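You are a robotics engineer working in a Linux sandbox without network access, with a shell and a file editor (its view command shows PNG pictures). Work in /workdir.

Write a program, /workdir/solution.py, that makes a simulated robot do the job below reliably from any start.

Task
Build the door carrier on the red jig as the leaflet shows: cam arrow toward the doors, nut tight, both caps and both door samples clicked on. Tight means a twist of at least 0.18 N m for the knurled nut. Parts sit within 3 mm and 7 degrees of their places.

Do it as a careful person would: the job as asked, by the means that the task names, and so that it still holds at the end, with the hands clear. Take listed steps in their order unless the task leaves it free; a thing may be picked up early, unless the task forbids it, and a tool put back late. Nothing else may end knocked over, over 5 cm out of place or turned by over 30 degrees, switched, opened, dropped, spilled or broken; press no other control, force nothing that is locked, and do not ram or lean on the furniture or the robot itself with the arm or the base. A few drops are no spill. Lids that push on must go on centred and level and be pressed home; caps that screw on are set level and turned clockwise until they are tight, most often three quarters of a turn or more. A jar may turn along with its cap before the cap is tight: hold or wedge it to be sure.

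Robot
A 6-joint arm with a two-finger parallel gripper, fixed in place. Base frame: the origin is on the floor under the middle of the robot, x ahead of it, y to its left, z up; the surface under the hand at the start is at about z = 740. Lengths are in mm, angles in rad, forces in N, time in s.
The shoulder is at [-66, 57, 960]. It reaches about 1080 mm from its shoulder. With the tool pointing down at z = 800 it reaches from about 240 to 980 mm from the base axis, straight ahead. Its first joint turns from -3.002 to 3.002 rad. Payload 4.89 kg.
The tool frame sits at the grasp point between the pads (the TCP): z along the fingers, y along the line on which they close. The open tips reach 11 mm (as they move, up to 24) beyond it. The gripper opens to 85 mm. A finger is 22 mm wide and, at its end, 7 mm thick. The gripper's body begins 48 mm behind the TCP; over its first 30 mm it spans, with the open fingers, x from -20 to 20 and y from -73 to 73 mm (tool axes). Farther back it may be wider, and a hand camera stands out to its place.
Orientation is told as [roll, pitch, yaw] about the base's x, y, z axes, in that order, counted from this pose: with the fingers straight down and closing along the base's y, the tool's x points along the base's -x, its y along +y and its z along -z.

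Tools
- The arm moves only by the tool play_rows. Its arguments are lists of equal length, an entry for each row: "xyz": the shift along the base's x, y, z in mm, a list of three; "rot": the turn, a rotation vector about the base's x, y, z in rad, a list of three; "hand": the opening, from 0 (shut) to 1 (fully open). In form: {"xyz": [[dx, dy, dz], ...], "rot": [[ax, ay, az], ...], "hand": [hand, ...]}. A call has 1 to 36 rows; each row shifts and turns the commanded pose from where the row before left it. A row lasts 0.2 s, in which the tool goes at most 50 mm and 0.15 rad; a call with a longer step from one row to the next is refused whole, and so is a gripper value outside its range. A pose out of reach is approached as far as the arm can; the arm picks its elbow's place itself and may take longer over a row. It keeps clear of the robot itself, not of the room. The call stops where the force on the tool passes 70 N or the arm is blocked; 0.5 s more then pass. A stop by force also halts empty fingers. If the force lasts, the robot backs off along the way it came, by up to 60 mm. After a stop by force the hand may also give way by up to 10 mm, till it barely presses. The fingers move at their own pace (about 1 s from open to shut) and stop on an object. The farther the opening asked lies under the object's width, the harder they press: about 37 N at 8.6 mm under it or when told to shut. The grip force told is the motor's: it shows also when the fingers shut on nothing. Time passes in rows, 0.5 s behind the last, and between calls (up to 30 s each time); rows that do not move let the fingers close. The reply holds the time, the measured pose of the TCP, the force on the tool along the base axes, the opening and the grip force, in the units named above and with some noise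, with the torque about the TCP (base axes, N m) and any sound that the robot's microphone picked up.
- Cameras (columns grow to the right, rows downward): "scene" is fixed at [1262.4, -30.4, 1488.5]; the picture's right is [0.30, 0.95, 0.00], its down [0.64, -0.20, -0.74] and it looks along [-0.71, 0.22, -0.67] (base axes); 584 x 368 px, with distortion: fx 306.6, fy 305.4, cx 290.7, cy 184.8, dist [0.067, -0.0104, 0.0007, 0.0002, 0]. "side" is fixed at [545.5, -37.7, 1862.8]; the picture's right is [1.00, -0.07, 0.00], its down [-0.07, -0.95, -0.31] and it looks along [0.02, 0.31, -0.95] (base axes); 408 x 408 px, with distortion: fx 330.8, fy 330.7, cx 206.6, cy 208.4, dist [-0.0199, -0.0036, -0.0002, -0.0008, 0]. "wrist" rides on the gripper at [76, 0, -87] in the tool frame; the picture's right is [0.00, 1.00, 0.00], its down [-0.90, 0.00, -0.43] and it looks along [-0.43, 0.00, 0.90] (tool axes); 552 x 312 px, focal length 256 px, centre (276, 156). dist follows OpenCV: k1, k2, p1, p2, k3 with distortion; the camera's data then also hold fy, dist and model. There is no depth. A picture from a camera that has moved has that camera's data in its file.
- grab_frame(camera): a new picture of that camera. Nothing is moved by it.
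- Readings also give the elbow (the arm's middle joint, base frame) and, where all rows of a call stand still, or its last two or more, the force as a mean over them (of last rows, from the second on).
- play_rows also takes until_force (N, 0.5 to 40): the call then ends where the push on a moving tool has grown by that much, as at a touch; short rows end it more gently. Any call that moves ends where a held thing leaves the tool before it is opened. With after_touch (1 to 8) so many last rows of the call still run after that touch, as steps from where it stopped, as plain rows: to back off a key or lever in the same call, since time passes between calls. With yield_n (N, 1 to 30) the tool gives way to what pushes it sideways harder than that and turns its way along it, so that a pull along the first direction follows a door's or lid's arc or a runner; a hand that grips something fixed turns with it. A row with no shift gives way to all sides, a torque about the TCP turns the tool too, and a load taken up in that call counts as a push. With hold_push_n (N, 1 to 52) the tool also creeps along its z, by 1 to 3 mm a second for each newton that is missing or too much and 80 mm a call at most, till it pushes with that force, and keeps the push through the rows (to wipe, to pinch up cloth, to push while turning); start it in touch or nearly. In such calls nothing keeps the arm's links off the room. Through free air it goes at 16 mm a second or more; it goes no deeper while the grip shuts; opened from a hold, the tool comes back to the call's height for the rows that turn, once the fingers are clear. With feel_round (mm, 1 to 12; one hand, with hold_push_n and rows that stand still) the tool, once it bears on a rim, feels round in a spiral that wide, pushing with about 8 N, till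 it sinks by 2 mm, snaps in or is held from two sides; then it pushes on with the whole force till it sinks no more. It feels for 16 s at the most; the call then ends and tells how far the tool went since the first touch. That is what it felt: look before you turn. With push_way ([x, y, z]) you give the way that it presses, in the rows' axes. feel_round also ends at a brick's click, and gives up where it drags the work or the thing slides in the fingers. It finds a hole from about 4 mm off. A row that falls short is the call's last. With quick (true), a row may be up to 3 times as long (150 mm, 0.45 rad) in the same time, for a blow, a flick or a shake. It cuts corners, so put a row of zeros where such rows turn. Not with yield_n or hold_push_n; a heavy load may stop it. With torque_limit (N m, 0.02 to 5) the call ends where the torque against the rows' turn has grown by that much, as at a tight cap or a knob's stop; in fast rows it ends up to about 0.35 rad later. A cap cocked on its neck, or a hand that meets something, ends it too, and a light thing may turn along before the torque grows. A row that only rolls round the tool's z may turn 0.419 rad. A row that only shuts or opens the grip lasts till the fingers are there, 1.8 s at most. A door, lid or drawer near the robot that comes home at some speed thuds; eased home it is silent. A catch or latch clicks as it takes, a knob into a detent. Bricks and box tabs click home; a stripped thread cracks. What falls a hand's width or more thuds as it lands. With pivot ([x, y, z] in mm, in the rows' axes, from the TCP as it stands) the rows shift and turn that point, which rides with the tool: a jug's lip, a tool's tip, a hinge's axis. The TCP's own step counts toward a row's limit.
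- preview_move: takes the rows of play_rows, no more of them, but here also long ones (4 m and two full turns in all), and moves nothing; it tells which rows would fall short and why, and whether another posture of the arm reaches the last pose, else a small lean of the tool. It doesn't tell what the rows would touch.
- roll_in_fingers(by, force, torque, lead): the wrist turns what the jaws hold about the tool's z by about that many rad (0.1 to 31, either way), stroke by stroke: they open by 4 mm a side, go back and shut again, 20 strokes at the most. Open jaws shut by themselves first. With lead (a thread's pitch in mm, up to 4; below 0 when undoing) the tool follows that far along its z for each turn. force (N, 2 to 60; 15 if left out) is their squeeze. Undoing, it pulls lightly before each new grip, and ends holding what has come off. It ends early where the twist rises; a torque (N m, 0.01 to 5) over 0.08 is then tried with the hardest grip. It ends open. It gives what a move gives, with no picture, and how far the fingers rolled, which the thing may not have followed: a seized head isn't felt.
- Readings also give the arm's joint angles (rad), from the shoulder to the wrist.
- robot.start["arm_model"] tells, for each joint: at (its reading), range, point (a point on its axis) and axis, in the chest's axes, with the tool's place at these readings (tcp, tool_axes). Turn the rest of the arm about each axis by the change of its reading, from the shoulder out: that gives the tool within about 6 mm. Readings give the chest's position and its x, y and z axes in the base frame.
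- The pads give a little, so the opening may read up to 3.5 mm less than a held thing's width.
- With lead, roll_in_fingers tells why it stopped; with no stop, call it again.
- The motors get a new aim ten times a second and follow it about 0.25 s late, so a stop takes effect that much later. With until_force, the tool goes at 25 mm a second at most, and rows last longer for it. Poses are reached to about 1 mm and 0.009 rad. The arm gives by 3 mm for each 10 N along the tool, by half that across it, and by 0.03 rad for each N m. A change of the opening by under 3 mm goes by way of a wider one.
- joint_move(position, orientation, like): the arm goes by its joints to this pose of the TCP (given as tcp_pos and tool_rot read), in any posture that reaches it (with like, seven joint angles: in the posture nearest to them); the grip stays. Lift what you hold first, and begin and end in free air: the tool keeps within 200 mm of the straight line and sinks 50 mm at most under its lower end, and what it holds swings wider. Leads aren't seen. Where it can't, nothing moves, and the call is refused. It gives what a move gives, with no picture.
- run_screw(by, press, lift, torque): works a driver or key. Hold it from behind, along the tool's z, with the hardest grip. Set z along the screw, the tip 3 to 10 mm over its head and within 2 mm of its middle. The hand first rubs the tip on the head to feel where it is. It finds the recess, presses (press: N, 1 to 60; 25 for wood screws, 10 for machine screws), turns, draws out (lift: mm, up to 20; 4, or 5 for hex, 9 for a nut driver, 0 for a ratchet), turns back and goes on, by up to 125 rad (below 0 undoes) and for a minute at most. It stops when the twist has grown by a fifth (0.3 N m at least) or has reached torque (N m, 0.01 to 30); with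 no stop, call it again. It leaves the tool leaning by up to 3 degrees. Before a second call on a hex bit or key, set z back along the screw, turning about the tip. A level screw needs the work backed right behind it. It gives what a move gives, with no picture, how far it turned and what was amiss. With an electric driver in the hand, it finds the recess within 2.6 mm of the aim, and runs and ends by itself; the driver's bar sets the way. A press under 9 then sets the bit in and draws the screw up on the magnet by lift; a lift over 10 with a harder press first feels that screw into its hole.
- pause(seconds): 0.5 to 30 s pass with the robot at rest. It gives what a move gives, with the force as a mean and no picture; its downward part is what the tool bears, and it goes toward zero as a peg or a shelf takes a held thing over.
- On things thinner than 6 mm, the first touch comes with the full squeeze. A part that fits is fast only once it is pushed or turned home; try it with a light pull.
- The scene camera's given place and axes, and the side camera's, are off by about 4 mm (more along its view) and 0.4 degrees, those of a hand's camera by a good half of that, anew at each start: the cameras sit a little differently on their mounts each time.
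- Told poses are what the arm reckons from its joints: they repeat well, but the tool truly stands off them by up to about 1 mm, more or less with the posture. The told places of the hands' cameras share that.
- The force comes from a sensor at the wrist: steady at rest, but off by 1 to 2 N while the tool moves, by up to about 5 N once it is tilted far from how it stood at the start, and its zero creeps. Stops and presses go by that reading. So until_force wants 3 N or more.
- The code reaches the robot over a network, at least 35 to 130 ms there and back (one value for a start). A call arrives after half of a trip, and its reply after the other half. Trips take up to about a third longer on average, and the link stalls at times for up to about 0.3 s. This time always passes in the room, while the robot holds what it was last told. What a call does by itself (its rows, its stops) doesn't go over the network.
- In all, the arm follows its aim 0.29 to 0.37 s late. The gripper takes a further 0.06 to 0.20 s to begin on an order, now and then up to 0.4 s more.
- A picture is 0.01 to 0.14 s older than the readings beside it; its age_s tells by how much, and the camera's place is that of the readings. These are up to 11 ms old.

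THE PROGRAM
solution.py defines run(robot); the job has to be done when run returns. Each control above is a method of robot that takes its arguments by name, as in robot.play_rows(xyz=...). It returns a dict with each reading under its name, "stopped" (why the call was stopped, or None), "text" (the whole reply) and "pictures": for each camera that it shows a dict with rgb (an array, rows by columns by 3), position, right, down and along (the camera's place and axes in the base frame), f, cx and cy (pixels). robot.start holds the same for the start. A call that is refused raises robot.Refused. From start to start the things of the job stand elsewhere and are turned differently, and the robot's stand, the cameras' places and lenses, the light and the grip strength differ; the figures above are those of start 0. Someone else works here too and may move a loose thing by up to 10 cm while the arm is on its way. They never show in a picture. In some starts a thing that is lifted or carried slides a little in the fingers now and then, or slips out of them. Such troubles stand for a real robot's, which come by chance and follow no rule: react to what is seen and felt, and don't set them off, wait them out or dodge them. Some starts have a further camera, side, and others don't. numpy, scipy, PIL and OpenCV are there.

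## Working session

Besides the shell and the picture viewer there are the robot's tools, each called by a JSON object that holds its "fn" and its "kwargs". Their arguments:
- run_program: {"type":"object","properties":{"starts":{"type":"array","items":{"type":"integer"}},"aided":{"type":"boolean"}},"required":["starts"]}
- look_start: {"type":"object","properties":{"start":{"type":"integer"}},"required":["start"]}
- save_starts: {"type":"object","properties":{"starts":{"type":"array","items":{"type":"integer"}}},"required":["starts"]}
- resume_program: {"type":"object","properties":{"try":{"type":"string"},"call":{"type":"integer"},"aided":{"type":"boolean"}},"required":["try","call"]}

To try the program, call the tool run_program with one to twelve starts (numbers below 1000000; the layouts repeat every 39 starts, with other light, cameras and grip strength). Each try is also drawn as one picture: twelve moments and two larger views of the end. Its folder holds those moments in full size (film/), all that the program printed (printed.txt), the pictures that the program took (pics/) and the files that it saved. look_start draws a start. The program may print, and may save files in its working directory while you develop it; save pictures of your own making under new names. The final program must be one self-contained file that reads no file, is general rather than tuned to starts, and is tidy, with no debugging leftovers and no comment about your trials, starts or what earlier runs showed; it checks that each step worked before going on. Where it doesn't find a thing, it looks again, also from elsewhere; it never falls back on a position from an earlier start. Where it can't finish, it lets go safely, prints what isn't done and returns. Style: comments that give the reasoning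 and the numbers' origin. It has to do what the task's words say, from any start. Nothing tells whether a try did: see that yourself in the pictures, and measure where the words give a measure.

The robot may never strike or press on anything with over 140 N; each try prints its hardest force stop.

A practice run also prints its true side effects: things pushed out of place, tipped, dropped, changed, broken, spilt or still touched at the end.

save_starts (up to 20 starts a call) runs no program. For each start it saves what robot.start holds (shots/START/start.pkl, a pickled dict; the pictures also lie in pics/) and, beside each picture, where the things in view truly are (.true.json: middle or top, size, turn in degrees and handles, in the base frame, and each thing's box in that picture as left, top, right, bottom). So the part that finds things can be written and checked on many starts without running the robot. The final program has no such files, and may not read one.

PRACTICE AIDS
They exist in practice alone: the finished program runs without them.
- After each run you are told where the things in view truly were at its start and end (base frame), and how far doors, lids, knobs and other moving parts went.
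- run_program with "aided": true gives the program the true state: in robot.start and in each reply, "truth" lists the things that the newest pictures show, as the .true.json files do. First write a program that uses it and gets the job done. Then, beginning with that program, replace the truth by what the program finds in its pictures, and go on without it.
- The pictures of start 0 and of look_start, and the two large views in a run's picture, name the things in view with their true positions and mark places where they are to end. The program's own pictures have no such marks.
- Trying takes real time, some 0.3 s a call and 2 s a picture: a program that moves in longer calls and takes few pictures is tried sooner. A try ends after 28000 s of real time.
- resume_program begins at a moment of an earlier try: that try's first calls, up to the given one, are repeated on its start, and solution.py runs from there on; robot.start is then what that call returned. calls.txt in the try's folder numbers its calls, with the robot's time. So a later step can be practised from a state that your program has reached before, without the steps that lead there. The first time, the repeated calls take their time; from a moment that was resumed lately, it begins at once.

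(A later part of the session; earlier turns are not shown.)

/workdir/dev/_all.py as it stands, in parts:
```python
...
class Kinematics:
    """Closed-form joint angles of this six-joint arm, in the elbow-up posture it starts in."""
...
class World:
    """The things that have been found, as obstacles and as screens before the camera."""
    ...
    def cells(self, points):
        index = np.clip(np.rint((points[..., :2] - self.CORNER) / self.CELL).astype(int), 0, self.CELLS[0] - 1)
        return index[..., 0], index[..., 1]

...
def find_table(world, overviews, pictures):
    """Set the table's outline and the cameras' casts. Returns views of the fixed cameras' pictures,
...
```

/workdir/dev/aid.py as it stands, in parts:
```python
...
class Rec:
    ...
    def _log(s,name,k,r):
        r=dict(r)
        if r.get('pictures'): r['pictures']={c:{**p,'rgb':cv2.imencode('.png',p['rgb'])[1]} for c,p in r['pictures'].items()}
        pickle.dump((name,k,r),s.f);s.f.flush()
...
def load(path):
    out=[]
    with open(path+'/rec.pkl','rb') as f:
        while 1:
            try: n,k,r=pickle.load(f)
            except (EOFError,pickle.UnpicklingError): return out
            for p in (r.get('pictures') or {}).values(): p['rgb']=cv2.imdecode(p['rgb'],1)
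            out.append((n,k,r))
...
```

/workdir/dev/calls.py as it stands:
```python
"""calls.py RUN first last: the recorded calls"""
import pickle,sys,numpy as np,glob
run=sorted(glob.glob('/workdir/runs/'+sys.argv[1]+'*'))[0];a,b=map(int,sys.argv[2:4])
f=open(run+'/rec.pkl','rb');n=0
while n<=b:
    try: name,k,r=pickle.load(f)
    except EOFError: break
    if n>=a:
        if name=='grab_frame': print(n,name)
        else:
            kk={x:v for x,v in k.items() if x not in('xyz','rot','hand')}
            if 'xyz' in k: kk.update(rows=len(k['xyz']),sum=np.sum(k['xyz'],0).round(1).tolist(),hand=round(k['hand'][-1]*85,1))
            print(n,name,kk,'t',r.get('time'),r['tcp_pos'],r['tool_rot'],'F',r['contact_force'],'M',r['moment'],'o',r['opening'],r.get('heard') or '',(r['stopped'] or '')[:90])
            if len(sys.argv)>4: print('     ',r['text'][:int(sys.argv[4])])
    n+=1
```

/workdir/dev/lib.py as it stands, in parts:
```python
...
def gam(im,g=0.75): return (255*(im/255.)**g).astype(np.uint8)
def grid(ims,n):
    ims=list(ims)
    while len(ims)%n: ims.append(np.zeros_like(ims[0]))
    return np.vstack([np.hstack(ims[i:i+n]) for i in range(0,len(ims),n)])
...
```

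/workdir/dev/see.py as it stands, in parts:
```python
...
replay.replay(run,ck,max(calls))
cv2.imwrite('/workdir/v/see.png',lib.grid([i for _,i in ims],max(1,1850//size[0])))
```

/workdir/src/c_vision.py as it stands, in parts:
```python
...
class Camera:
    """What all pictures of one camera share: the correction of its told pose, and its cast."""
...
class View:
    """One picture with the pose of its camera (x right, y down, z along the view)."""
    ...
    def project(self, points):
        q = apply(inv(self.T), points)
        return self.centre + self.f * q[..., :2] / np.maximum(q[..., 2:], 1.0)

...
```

View /workdir/runs/019_start47/film.png

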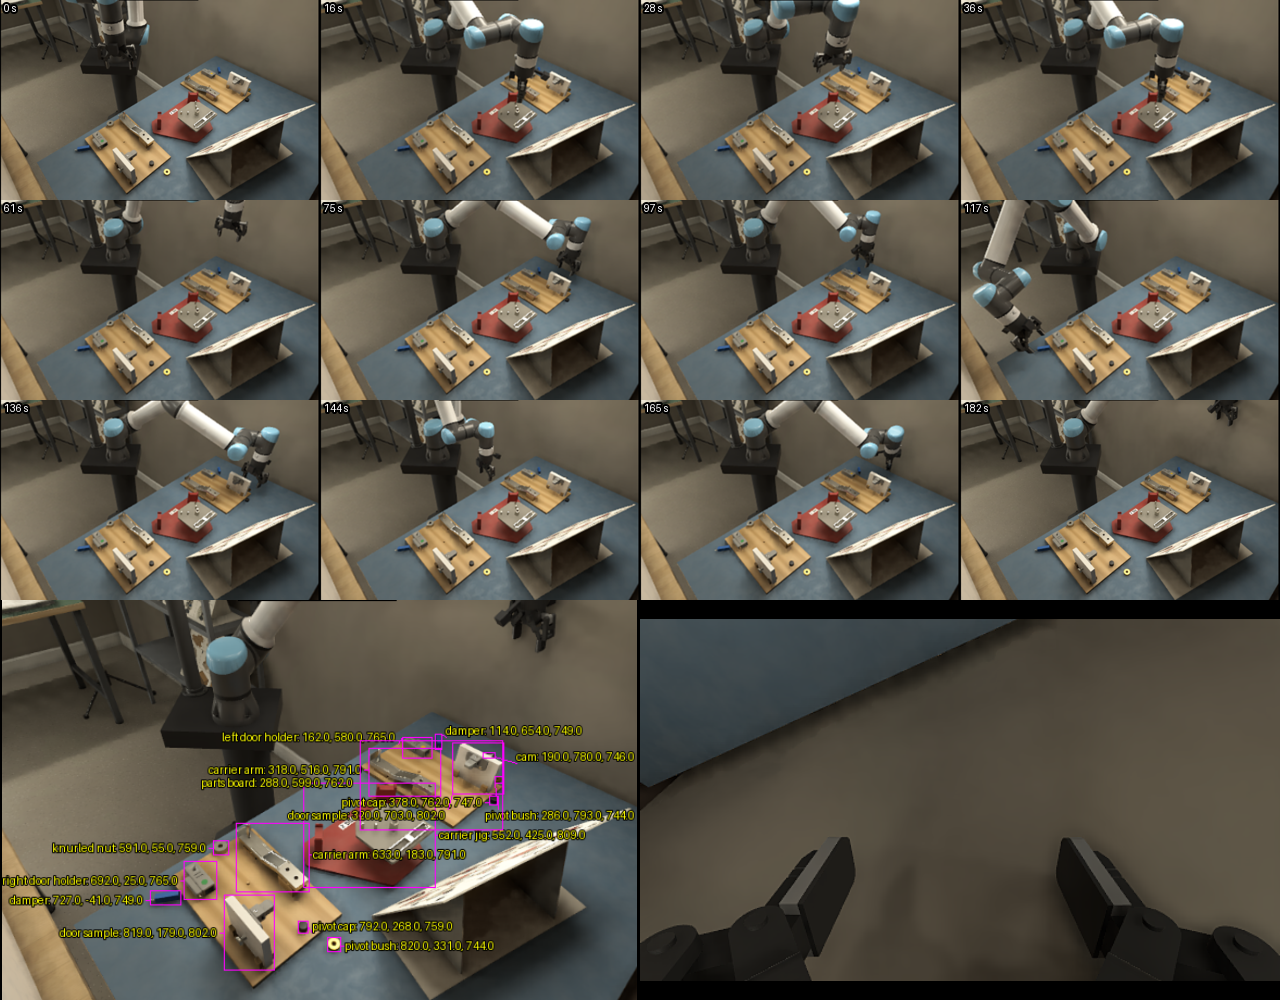

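```bash
cd /workdir/dev; export OMP_NUM_THREADS=1 OPENBLAS_NUM_THREADS=1; cat topview.py | head -40; python calls.py 019_start47 52 78 | grep -v grab | sed 's/ M \[[^]]*\]//' | cut -c1-200 | head -14; sed -n '/^52 /,$p' ../runs/019_start47/log.txt | head -12 | cut -c1-180
```

```text
from feas import *
def draw(W,c,k=.8,size=(560,440),B=None):
    im=np.full((size[1],size[0],3),255,np.uint8)
    Bi=inv(B)
    def px(p):
        q=apply(Bi,p);return np.round(np.c_[size[0]/2+k*q[:,0],size[1]*.6-k*q[:,1]]).astype(np.int32)
    col={'red':(60,60,220),'wood':(120,190,230),'white':(200,200,200),'grey':(130,130,130),'blue':(220,100,30),'brass':(0,190,190),'dark':(0,0,0)}
    sol=[(apply(t.T,s.reshape(-1,3)),COLOUR_OF[t.kind],t) for t in W.things for s in t.shape.solids]
    for p,cn,t in sorted(sol,key=lambda x:x[0][:,2].max()):
        h=cv2.convexHull(px(p))
        if not t.built: cv2.fillConvexPoly(im,h,col[cn])
        cv2.polylines(im,[h],True,(0,160,0) if t.built else (50,50,50),1)
    f=px(np.array([W.kinematics.foot]))[0];cv2.circle(im,tuple(map(int,f)),30,(255,0,0),2)
    return im
if __name__=='__main__':
  ims=[]
  for s in map(int,sys.argv[1:]):
    W,H=world_of(s);B=guess_leaflet(W)
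    for step in leaflet_steps(W.all('jig')[0]):
        t=Thing(step.kind,step.seat());t.built=True;step.part=t;W.things.append(t)
    im=draw(W,None,.45,(520,420),B);cv2.putText(im,str(s),(5,20),0,.7,(0,0,0),2);ims.append(im)
  cv2.imwrite('/workdir/v/top.png',grid(ims,3))
53 play_rows {'rows': 6, 'sum': [-10.5, 10.8, -17.8], 'hand': 85.0} t 138.0 [282.0, 798.4, 790.8] [-0.002, -0.428, -0.956] F [0.0, 1.0, 1.3] o 85.2  
55 play_rows {'rows': 19, 'sum': [-25.5, -485.6, 20.9], 'hand': 85.0} t 144.3 [256.5, 313.3, 812.3] [0.002, 0.007, -0.957] F [0.0, 0.0, 0.3] o 85.2  
57 play_rows {'rows': 8, 'sum': [-17.1, 18.6, -13.5], 'hand': 85.0} t 147.2 [240.4, 331.8, 799.0] [0.0, -0.22, -1.738] F [0.2, 0.4, 0.6] o 85.2  
59 play_rows {'rows': 7, 'sum': [75.8, -79.2, 13.5], 'hand': 85.0} t 150.6 [316.2, 252.3, 812.1] [0.003, 0.005, -1.737] F [-0.2, 0.3, 0.1] o 85.2  
61 play_rows {'rows': 8, 'sum': [0.2, 6.7, -14.5], 'hand': 85.0} t 153.6 [316.0, 259.4, 797.7] [-0.002, -0.22, -0.953] F [0.0, 0.4, 1.1] o 85.2  
63 play_rows {'rows': 18, 'sum': [-236.2, 533.7, 7.0], 'hand': 85.0} t 159.5 [79.8, 792.6, 804.6] [-0.002, 0.445, -0.952] F [0.4, -0.7, -0.5] o 85.2  
65 play_rows {'rows': 33, 'sum': [12.5, 46.2, -6.0], 'hand': 85.0} t 164.8 [101.4, 819.3, 808.0] [0.475, -0.143, 1.341] F [0.8, -3.0, -0.1] o 85.6  stopped in row 20: the force on the tool passed its 
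66 play_rows {'rows': 5, 'sum': [0.0, 0.0, 132.0], 'hand': 85.0} t 166.4 [102.3, 819.0, 940.2] [0.456, -0.141, 1.342] F [2.2, -3.2, -2.1] o 85.2  
67 play_rows {'rows': 15, 'sum': [-17.8, 11.4, -123.4], 'hand': 85.0} t 167.8 [103.7, 822.3, 944.1] [0.328, -0.234, 1.502] F [1.4, -2.7, -0.5] o 85.2  stopped in row 4: the force on the tool passed it
68 play_rows {'rows': 14, 'sum': [-18.2, 8.9, -127.5], 'hand': 85.0} t 169.2 [98.5, 826.9, 940.0] [0.124, -0.265, 1.817] F [1.9, -3.1, -0.4] o 85.2  stopped in row 4: the force on the tool passed its 
69 play_rows {'rows': 11, 'sum': [-14.1, 4.0, -123.4], 'hand': 85.0} t 170.2 [99.2, 827.0, 939.2] [0.073, -0.26, 1.843] F [2.1, -5.3, -1.2] o 85.2  stopped in row 3: the force on the tool passed its l
70 play_rows {'rows': 1, 'sum': [0.0, 0.0, 0.8], 'hand': 85.0} t 171.2 [99.7, 827.2, 939.7] [0.065, -0.258, 1.845] F [1.8, -5.9, -0.6] o 85.2  
71 play_rows {'rows': 11, 'sum': [-14.6, 3.9, -123.4], 'hand': 85.0} t 172.6 [95.6, 827.5, 933.0] [0.059, -0.26, 1.901] F [1.6, -3.2, -0.1] o 85.2  stopped in row 4: the force on the tool passed its l
72 play_rows {'rows': 1, 'sum': [0.0, 0.0, 7.0], 'hand': 85.0} t 173.4 [96.4, 827.3, 937.9] [0.042, -0.253, 1.899] F [4.2, -5.5, -4.0] o 84.8  
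52 136/39   locate bush 1 0.87 0.66 lead 3.95 level True tilt 0.00 [287.3 792.0 740.0] truth[-1.3 1.0 0.1] t0
54 138/40   locate bush 2 0.81 0.74 lead 6.71 level True tilt 0.00 [287.2 792.0 740.0] truth[-1.2 1.0 0.1] t0
54 138/41   spot cap 10 [254.0 317.0 740.0] [315.0 257.0 740.0] [61.0 820.0 740.0] [340.0 231.0 740.0] [213.0 259.0 740.0]
56 144/41   locate cap 1 0.36 0.38 lead 2.84 level False tilt 93.07 [243.8 338.5 750.6] truth[139.0 428.4 -3.2] t0
58 147/43   locate cap 2 0.20 0.40 lead 1.02 level True tilt 90.00 [234.5 348.0 749.9] truth[148.1 419.1 -2.9] t0
60 151/43   locate cap 1 0.42 0.37 lead 8.66 level False tilt 75.32 [319.3 265.9 747.4] truth[477.3 7.0 9.8] t0
62 154/45   locate cap 2 0.30 0.42 lead 2.46 level True tilt 90.00 [317.8 265.2 749.9] truth[478.8 7.9 9.1] t0
64 160/46   locate cap 1 0.43 0.40 lead 1.98 level False tilt 101.01 [85.5 837.2 752.5] truth[296.7 -80.4 -4.2] t0
65 160/46    ! play_rows None stopped in row 20: the force on the tool passed its limit at 70 N (the readings are from after the stop); the 
65 165/46 >> search for the parts: the hand was stopped on its way: stopped in row 20: the force on the tool passed its limit at 70 N (the readings are from after the stop); the co
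65 165/46 STOCK
67 166/46    ! play_rows None stopped in row 4: the force on the tool passed its limit at 70 N (the readings are from after the stop); the c
```

```bash
cd /workdir/dev; export OMP_NUM_THREADS=1 OPENBLAS_NUM_THREADS=1; cat > outline.py <<'E'
"""outline.py RUN..: the believed outline of the table over a plan of the first pictures -> v/see.png"""
import lib,sys,glob,pickle
from aid import *
from lib import *
ims=[]
for run in sys.argv[1:]:
    d=sorted(glob.glob('/workdir/runs/'+run+'*'))[0];L=load(d);st=L[0][2]
    W=World(Kinematics(st));cam=Camera()
    ov=[View(r['pictures']['wrist'],cam,85) for n,k,r in L[1:7] if n=='grab_frame']
    fixed=find_table(W,ov,[p for n,p in st['pictures'].items() if n!='wrist'])
    c=4;g=np.arange(-500,1500,c);P=np.stack([*np.meshgrid(g,g[::-1]),np.full((len(g),)*2,740.)],-1)
    row=[]
    for vs in (ov,fixed[:1],fixed[1:]):
        im=np.zeros(P.shape,np.uint8)
        for v in vs:
            w=cv2.remap(gam(v.rgb[:,:,::-1]),v.project(P).astype(np.float32),None,cv2.INTER_LINEAR);ok=(w.max(2)>0)&((im.max(2)==0)|(w[...,0].astype(int)-w[...,2]>10));im[ok]=w[ok]
        for m,col in ((W.top,(0,255,0)),(W.room,(0,0,255))): im[np.abs(m[W.cells(P)])<=5]=col
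        row.append(im)
    cv2.putText(row[0],run,(5,20),0,.7,(0,255,255),2);ims+=row
cv2.imwrite('/workdir/v/see.png',grid(ims,3))
E
python outline.py 019_start47 019_start45
```

```text
(no output)
```

View /workdir/v/see.png

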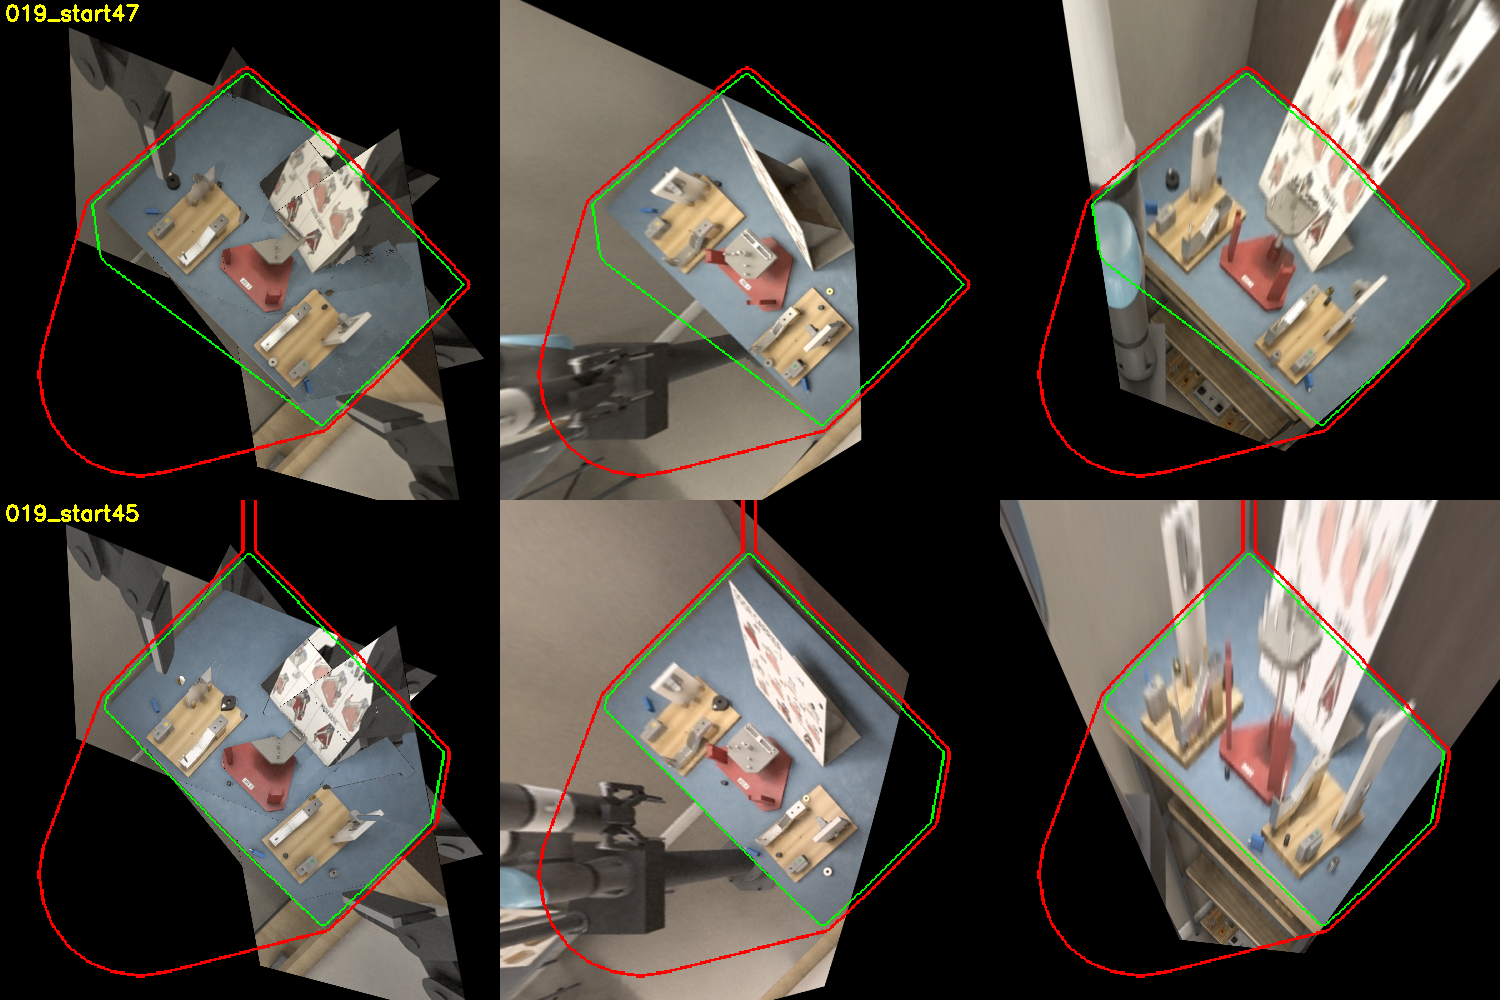

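```bash
cd /workdir; f() { grep -v "genexpr" | cut -c1-150; }; echo 19; sed -n '/===== right damper/,/===== cam/p' runs/019_start19/log.txt | f | grep -v "refind\|large"; echo 27; sed -n '/===== left damper/,$p' runs/019_start27/log.txt | f | head -32
```

```text
19
89 220/53 ===== right damper
89 220/54 PICK damper cost 1.22 lean [0.0 0.0] w 14.00 [-4.0 0.0 33.9] open 27.00 to seat
92 227/54   refit pick damper 0.62 101 [0.3 0.1 -0.0 0.0 0.0 -0.4] truth[-0.7 1.0 0.1] t0
96 234/54   refit pick damper 0.64 62 [0.1 -0.3 0.0 -0.0 -0.0 -0.2] truth[-1.1 1.0 1.1] t0
97 238/54   held 14.10 [-0.7 -0.3 -1.1 0.2 -0.0 0.3]
100 246/54   refit check_grip damper 0.53 62 [0.2 -0.1 -0.1 -0.0 -0.0 -0.0] truth[0.2 1.2 0.4] t0
100 246/54   refit check_grip damper 0.56 61 [-0.1 -0.4 -1.0 -1.3 0.7 -0.0] truth[0.4 1.3 1.2] t0
100 246/54   refit check_grip damper 0.65 59 [3.3 3.4 4.4 1.6 -1.6 -0.2] truth[-2.6 -2.0 -3.7] t0
103 250/54   touch insert [-0.0 -0.0 -16.0] True [-0.4 0.7 0.9]
104 250/54    ! play_rows None stopped in row 2: it sank and bears again, or is held from two sides; the commanded pose is now the measured o
105 255/54    ! play_rows None stopped in row 2: it sank and bears again, or is held from two sides; the commanded pose is now the measured o
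105 261/54 INSERTED right damper False short 5.07 off [-4.0 -0.2 5.1]  F [-0.9 -0.6 0.8]
109 267/54   refit check_grip damper 0.49 60 [-0.0 -0.1 0.1 -0.0 0.0 -0.0] truth[-2.6 -2.4 -3.1] t2
109 267/54   refit check_grip damper 0.59 60 [-0.8 -1.3 -1.0 -1.3 0.8 -0.0] truth[-1.9 -1.4 -2.2] t2
109 267/54   refit check_grip damper 0.67 64 [-2.4 -3.9 -4.1 -3.0 1.9 0.1] truth[-0.6 0.8 0.6] t2
111 270/55   touch insert [-0.0 -0.0 -16.0] True [-0.6 0.5 0.8]
112 270/55    ! play_rows None stopped in row 2: it sank and bears again, or is held from two sides; the commanded pose is now the measured o
113 275/55    ! play_rows None stopped in row 2: it sank and bears again, or is held from two sides; the commanded pose is now the measured o
113 281/55 INSERTED right damper False short 4.88 off [-3.9 -0.4 4.9]  F [-0.6 -0.6 0.8]
117 287/55   refit check_grip damper 0.49 60 [-0.1 -0.0 0.0 -0.0 0.0 0.0] truth[-2.5 -2.5 -3.9] t2
117 287/55   refit check_grip damper 0.59 61 [-0.8 -1.2 -0.9 -1.2 0.8 -0.0] truth[-2.0 -1.5 -3.1] t2
117 287/55   refit check_grip damper 0.66 62 [-2.0 -3.3 -3.4 -2.6 1.6 0.0] truth[-0.8 0.3 -0.8] t2
121 292/55   touch insert [-0.0 -0.0 -16.0] True [0.0 0.7 0.8]
122 292/55    ! play_rows None stopped in row 2: it sank and bears again, or is held from two sides; the commanded pose is now the measured o
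123 326/55 INSERTED right damper False short 11.89 off [10.8 0.9 11.9]  F [1.9 2.9 6.9]
124 328/55 >> right damper: the damper does not go in
124 328/55 STOCK
129 336/57 LAY damper
132 347/58   touch lay_down [-0.0 -0.0 -17.0] True [-0.8 0.2 0.8]
136 351/59   locate damper 1 0.74 0.69 lead 1.06 level True tilt 0.00 [602.8 279.5 740.0] truth[-0.3 0.6 0.1] t0
138 355/61   locate damper 2 0.68 0.78 lead 1.16 level True tilt 0.00 [602.8 279.3 740.0] truth[-0.3 0.7 0.1] t0
140 362/65   locate damper 3 0.60 0.82 lead 1.46 level True tilt 0.00 [602.6 279.4 740.0] truth[-0.1 0.6 0.1] t0
140 362/65 PICK damper cost 0.90 lean [0.0 0.0] w 14.00 [0.0 0.0 33.9] open 27.00 to seat
143 372/65   refit pick damper 0.65 116 [-0.9 -0.3 -0.0 0.0 0.0 -1.0] truth[0.8 1.1 0.1] t0
147 380/65   refit pick damper 0.58 84 [-0.2 -0.3 0.0 -0.0 -0.1 -1.5] truth[1.1 -0.1 1.1] t0
148 384/65   held 14.10 [-0.2 0.3 -1.2 -0.0 -0.1 1.6]
151 391/66   refit check_grip damper 0.40 85 [-0.0 -0.1 -0.0 -0.0 0.0 0.0] truth[0.2 -1.0 0.4] t0
151 391/66   refit check_grip damper 0.45 85 [-0.5 -0.8 1.0 -1.5 0.9 0.0] truth[0.5 -0.5 -0.8] t0
151 391/66   refit check_grip damper 0.60 84 [0.3 -1.1 0.5 0.3 -0.8 0.5] truth[-0.1 0.1 -0.1] t0
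156 398/66   touch insert [-0.0 -0.0 -16.0] True [-0.2 0.8 -2.8]
157 398/66    ! play_rows None stopped in row 2: it sank and bears again, or is held from two sides; the commanded pose is now the measured o
157 404/66 INSERTED right damper True short 0.42 off [-1.7 -0.3 0.4]  F [-1.2 -0.9 1.0]
160 408/66   refit seated damper 0.65 98 [0.1 0.4 0.1 -0.0 0.0 0.1] truth[0.6 0.3 0.0] t0
160 408/66 >> right damper: on
160 408/66 ===== left damper
160 408/67 PICK damper cost 2.42 lean [0.0 0.0] w 50.00 [0.0 0.0 33.6] open 63.00 to seat
163 415/67   refit pick damper 0.65 125 [0.8 0.1 0.0 0.0 0.0 0.6] truth[-0.5 0.2 0.1] t0
167 423/67   refit pick damper 0.49 84 [0.1 -0.0 -0.0 0.0 0.0 -0.0] truth[-0.6 -0.1 1.1] t0
168 426/67   held 50.20 [0.1 -0.0 1.0 0.0 0.1 0.0]
170 433/67    ! play_rows thud stopped in row 5: the held thing left the tool; the commanded pose is now the measured one
170 434/67 >> left damper: the damper slipped out of the fingers
170 434/67 STOCK
171 434/67    ! play_rows thud 
172 435/67    ! play_rows thud 
175 441/69   spot damper 2 [758.0 432.0 740.0]
177 446/71   locate damper 1 0.48 0.26 lead 1.11 level True tilt 90.00 [748.8 434.1 757.8] truth[0.8 2.5 -10.8] t90
179 455/74   locate damper 2 0.70 0.53 lead 2.58 level True tilt 90.00 [749.6 435.7 746.9] truth[-0.1 0.9 0.1] t90
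179 455/75 PICK damper cost 4.10 lean [15.0 52.5] w 50.00 [0.0 -21.1 18.2] open 63.00 to [618.6 271.7 767.5]
182 463/75   refit pick damper 0.79 126 [-0.2 -0.4 -0.0 0.0 -0.0 0.1] truth[0.1 1.3 0.1] t90
186 471/75   refit pick damper 0.53 75 [0.6 -0.2 -0.1 0.0 0.2 -0.2] truth[-0.6 0.1 0.3] t90
187 474/75   held 50.20 [1.2 0.0 -0.4 -0.0 0.0 0.1]
187 474/75 LAY damper
190 487/76   touch lay_down [-0.0 -0.0 -17.0] True [1.7 4.0 -1.5]
194 493/77   locate damper 1 0.67 0.68 lead 1.88 level True tilt 0.00 [608.7 276.6 740.0] truth[0.1 0.7 0.1] t0
196 498/79   locate damper 2 0.61 0.78 lead 1.59 level True tilt 0.00 [608.7 276.9 740.0] truth[0.1 0.4 0.1] t0
196 498/79 PICK damper cost 0.84 lean [0.0 0.0] w 14.00 [0.0 0.0 33.9] open 27.00 to seat
199 506/79   refit pick damper 0.62 101 [-0.0 -0.3 -0.0 0.0 0.0 -0.5] truth[0.1 0.7 0.1] t0
202 513/80   refit pick damper 0.59 62 [0.2 0.3 0.0 0.2 -0.1 -0.1] truth[-0.2 0.5 1.0] t0
203 516/80   held 14.10 [-0.3 -0.2 0.8 0.2 0.0 0.4]
206 522/80   refit check_grip damper 0.68 62 [0.3 -0.0 0.1 0.0 -0.0 0.0] truth[-0.5 0.4 -0.0] t0
206 522/80   refit check_grip damper 0.70 63 [0.6 0.8 -0.6 0.9 -0.7 0.1] truth[-0.7 -0.2 0.6] t0
206 522/80   refit check_grip damper 0.77 64 [0.8 0.8 -0.8 1.0 -0.8 0.3] truth[-0.8 -0.2 0.7] t0
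209 527/80   touch insert [0.0 0.0 -16.0] True [-1.5 0.4 -0.1]
210 527/80    ! play_rows None stopped in row 2: it sank and bears again, or is held from two sides; the commanded pose is now the measured o
210 532/80 INSERTED left damper True short 0.50 off [-1.1 0.2 0.5]  F [0.0 1.7 0.1]
213 536/80   refit seated damper 0.76 86 [-0.7 0.1 0.0 0.0 -0.0 0.1] truth[0.4 0.3 0.1] t0
213 536/80 >> left damper: on
213 536/80 ===== cam
27
107 244/44 ===== left damper
107 244/45 PICK damper cost 5.42 lean [0.0 0.0] w 18.00 [4.0 19.3 9.0] open 25.00 to [188.1 751.9 766.2]
110 250/45   refit pick damper 0.67 117 [0.1 0.3 0.0 -0.0 0.0 -0.7] truth[-0.7 0.0 0.1] t90
114 257/45   refit pick damper 0.59 90 [-0.3 0.4 0.0 -0.1 -0.0 -0.5] truth[-0.7 0.6 0.1] t90
115 261/45   held 19.20 [1.1 0.0 -1.1 -0.2 -0.3 0.0]
115 261/45 LAY damper
119 275/46   touch lay_down [-0.0 -0.0 -17.0] True [-0.1 0.9 1.2]
123 279/47   locate damper 1 0.62 0.71 lead 1.22 level True tilt 90.00 [196.8 749.0 746.9] truth[0.2 -0.2 0.1] t90
125 283/49   locate damper 2 0.57 0.79 lead 1.73 level True tilt 90.00 [197.1 749.5 746.9] truth[-0.2 -0.2 0.1] t90
125 283/53 PICK damper cost 4.69 lean [0.0 0.0] w 18.00 [0.0 19.3 9.0] open 31.00 to [185.1 750.4 766.2]
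128 294/53   refit pick damper 0.60 117 [-0.3 -0.6 0.0 0.0 0.0 -1.9] truth[0.1 0.1 0.1] t90
132 302/53   refit pick damper 0.56 97 [-0.2 0.1 0.0 0.1 -0.0 -1.9] truth[-0.0 -0.8 0.0] t90
133 305/53   held 19.20 [-0.5 0.2 0.5 -0.0 -0.1 1.6]
133 305/53 LAY damper
136 312/53   touch lay_down [-0.0 -0.0 -17.0] True [0.1 0.5 0.5]
140 317/54   locate damper 1 0.61 0.72 lead 1.35 level True tilt 90.00 [193.1 747.4 746.9] truth[-0.1 -0.6 0.1] t90
142 320/56   locate damper 2 0.59 0.79 lead 1.74 level True tilt 90.00 [193.5 747.7 746.9] truth[-0.5 -0.5 0.1] t90
142 320/60 PICK damper cost 4.69 lean [0.0 0.0] w 18.00 [0.0 19.3 9.0] open 31.00 to [180.1 745.4 766.2]
145 331/60   refit pick damper 0.56 117 [0.2 -0.4 0.0 0.0 -0.0 -0.3] truth[-0.7 -0.2 0.1] t90
148 338/60   refit pick damper 0.58 100 [-0.2 -0.2 0.0 0.1 -0.0 -1.0] truth[0.2 -0.6 0.1] t90
149 341/60   held 18.90 [0.5 0.0 -0.1 0.1 -0.1 1.3]
149 341/60 LAY damper
152 348/60   touch lay_down [-0.0 -0.0 -17.0] True [0.6 0.7 1.0]
156 352/61   locate damper 1 0.59 0.71 lead 1.05 level True tilt 90.00 [187.4 740.7 746.9] truth[-0.5 -0.9 0.1] t90
158 356/63   locate damper 2 0.59 0.79 lead 1.81 level True tilt 90.00 [187.6 741.0 746.9] truth[-0.7 -0.7 0.1] t90
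158 356/66 PICK damper cost 4.69 lean [0.0 0.0] w 18.00 [0.0 19.3 9.0] open 31.00 to [175.1 740.4 766.2]
161 366/66   refit pick damper 0.58 117 [0.0 -0.5 0.0 -0.0 -0.0 -0.9] truth[-0.7 -0.4 0.1] t90
167 375/66   refit pick damper 0.57 93 [-0.4 -0.2 0.0 0.1 -0.0 -1.6] truth[-0.3 -0.5 0.1] t90
168 379/66   held 18.90 [1.4 0.2 0.8 0.1 -0.2 1.6]
168 379/66 LAY damper
175 390/67   locate damper 1 0.61 0.71 lead 1.18 level True tilt 90.00 [183.2 736.1 746.9] truth[-0.2 -0.3 0.1] t90
177 394/69   locate damper 2 0.58 0.79 lead 1.93 level True tilt 90.00 [183.4 736.5 746.9] truth[-0.4 -0.2 0.1] t90
```

```bash
cd /workdir; f() { grep -v "genexpr" | cut -c1-150; }; echo 37; sed -n '/===== left arm/,$p' runs/019_start37/log.txt | f | grep -v "refind\|large" | head -22; echo 7;  grep "locate nut" runs/019_start7/log.txt | f;  sed -n '/===== right arm/,/===== right damper/p' runs/019_start7/log.txt | f | grep -v "refind\|large\|check" | head -22; python dev/calls.py 019_start37 89 89 | cut -c1-100
```

```text
37
80 207/55 ===== left arm
80 207/58 PICK arm cost 0.39 lean [0.0 0.0] w 36.00 [90.0 0.0 4.5] open 49.00 to seat
83 215/58   refit pick arm 0.76 254 [1.0 0.8 0.0 0.0 0.0 -0.1] truth[-1.1 -0.5 -0.2] t0
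87 223/58   refit pick arm 0.79 95 [-0.1 0.2 0.5 0.3 -0.3 0.2] truth[-1.5 -1.2 -0.1] t0
88 226/58   held 35.90 [0.4 0.1 -1.1 0.1 -0.4 -0.2]
89 226/58    ! play_rows None stopped in row 10: the held thing left the tool; the commanded pose is now the measured one
89 229/58 >> left arm: the arm slipped out of the fingers
89 229/58 STOCK
94 236/63   spot arm 2 [421.0 643.0 762.0] [185.0 468.0 770.0]
96 241/65   locate arm 1 0.77 0.68 lead 3.42 level False tilt 15.23 [427.7 640.9 758.2] truth[-0.5 0.4 1.0] t14
98 246/70   locate arm 2 0.78 0.74 lead 3.70 level False tilt 15.25 [428.0 640.6 757.2] truth[-0.4 0.1 0.3] t14
98 246/76 >> left arm: no grip takes the arm to its seat
98 246/76 STOCK
103 263/86 >> left arm: no grip takes the arm to its seat
103 263/86 STOCK
105 274/95 >> left arm: no grip takes the arm to its seat
105 274/95 STOCK
107 283/101 >> left arm: no grip takes the arm to its seat
107 283/101 STOCK
109 291/110 >> left arm: no grip takes the arm to its seat
109 291/110 STOCK
111 301/117 >> left arm: no grip takes the arm to its seat
7
24 60/19   locate nut 1 0.55 0.48 lead 2.47 level True tilt 0.00 [1061.8 134.1 740.0] truth[0.2 0.9 -0.4] t0
26 63/20   locate nut 2 0.59 0.54 lead 8.10 level True tilt 0.00 [1060.8 133.3 740.0] truth[1.2 1.7 -0.4] t0
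57 147/43 ===== right arm
57 147/44 PICK arm cost 0.46 lean [0.0 0.1] w 36.00 [90.0 0.0 4.5] open 49.00 to seat
60 155/44   refit pick arm 0.81 266 [0.9 0.9 -0.0 0.0 0.0 0.0] truth[-0.7 -0.2 -0.2] t0
65 164/44   refit pick arm 0.73 136 [0.0 0.1 -0.3 -0.1 0.1 -0.1] truth[-1.1 -1.0 -0.1] t0
66 167/44   held 35.90 [0.8 0.1 0.1 0.1 0.0 0.1]
67 167/44    ! play_rows None stopped in row 7: the held thing left the tool; the commanded pose is now the measured one
67 169/44 >> right arm: the arm slipped out of the fingers
67 169/44 STOCK
72 176/48   spot arm 2 [920.0 286.0 770.0]
74 182/50   locate arm 1 0.50 0.35 lead 1.14 level True tilt 0.00 [908.2 293.1 774.0] truth[4.4 -3.6 9.8] t0
76 187/54   locate arm 2 0.69 0.41 lead 3.03 level False tilt 0.61 [912.9 289.0 784.1] truth[0.0 0.0 -0.5] t0
76 187/55 PICK arm cost 0.38 lean [0.6 0.1] w 36.00 [90.0 0.0 4.5] open 49.00 to seat
79 196/55   refit pick arm 0.72 271 [0.3 0.4 0.4 0.0 -0.2 -0.0] truth[-0.3 -0.4 -0.6] t0
84 204/55   refit pick arm 0.88 102 [-0.0 -0.0 0.1 0.1 -0.2 0.0] truth[-0.3 -0.2 -0.3] t0
85 208/55   held 35.90 [-0.7 0.1 -1.3 0.4 -0.3 -0.1]
92 220/55   touch insert [-0.0 0.0 -24.0] True [0.5 -0.1 0.3]
92 220/55 INSERTED right arm True short 2.85 off [-0.1 1.0 2.8]  F [0.5 -0.1 0.3]
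95 223/55   refit seated arm 0.70 253 [0.1 -0.1 -0.0 0.0 -0.0 -0.0] truth[0.3 -0.5 -0.0] t0
95 223/55 >> right arm: on
95 223/55 ===== left arm
95 223/56 PICK arm cost 0.37 lean [0.0 0.1] w 36.00 [90.0 0.0 4.5] open 49.00 to seat
98 228/56   refit pick arm 0.75 268 [0.9 0.7 -0.0 0.0 0.0 -0.0] truth[-0.7 -1.0 -0.2] t0
89 play_rows {'rows': 10, 'sum': [141.6, -65.3, 110.8], 'hand': 24.0} t 228.8 [434.5, 538.5, 917.2] 
```

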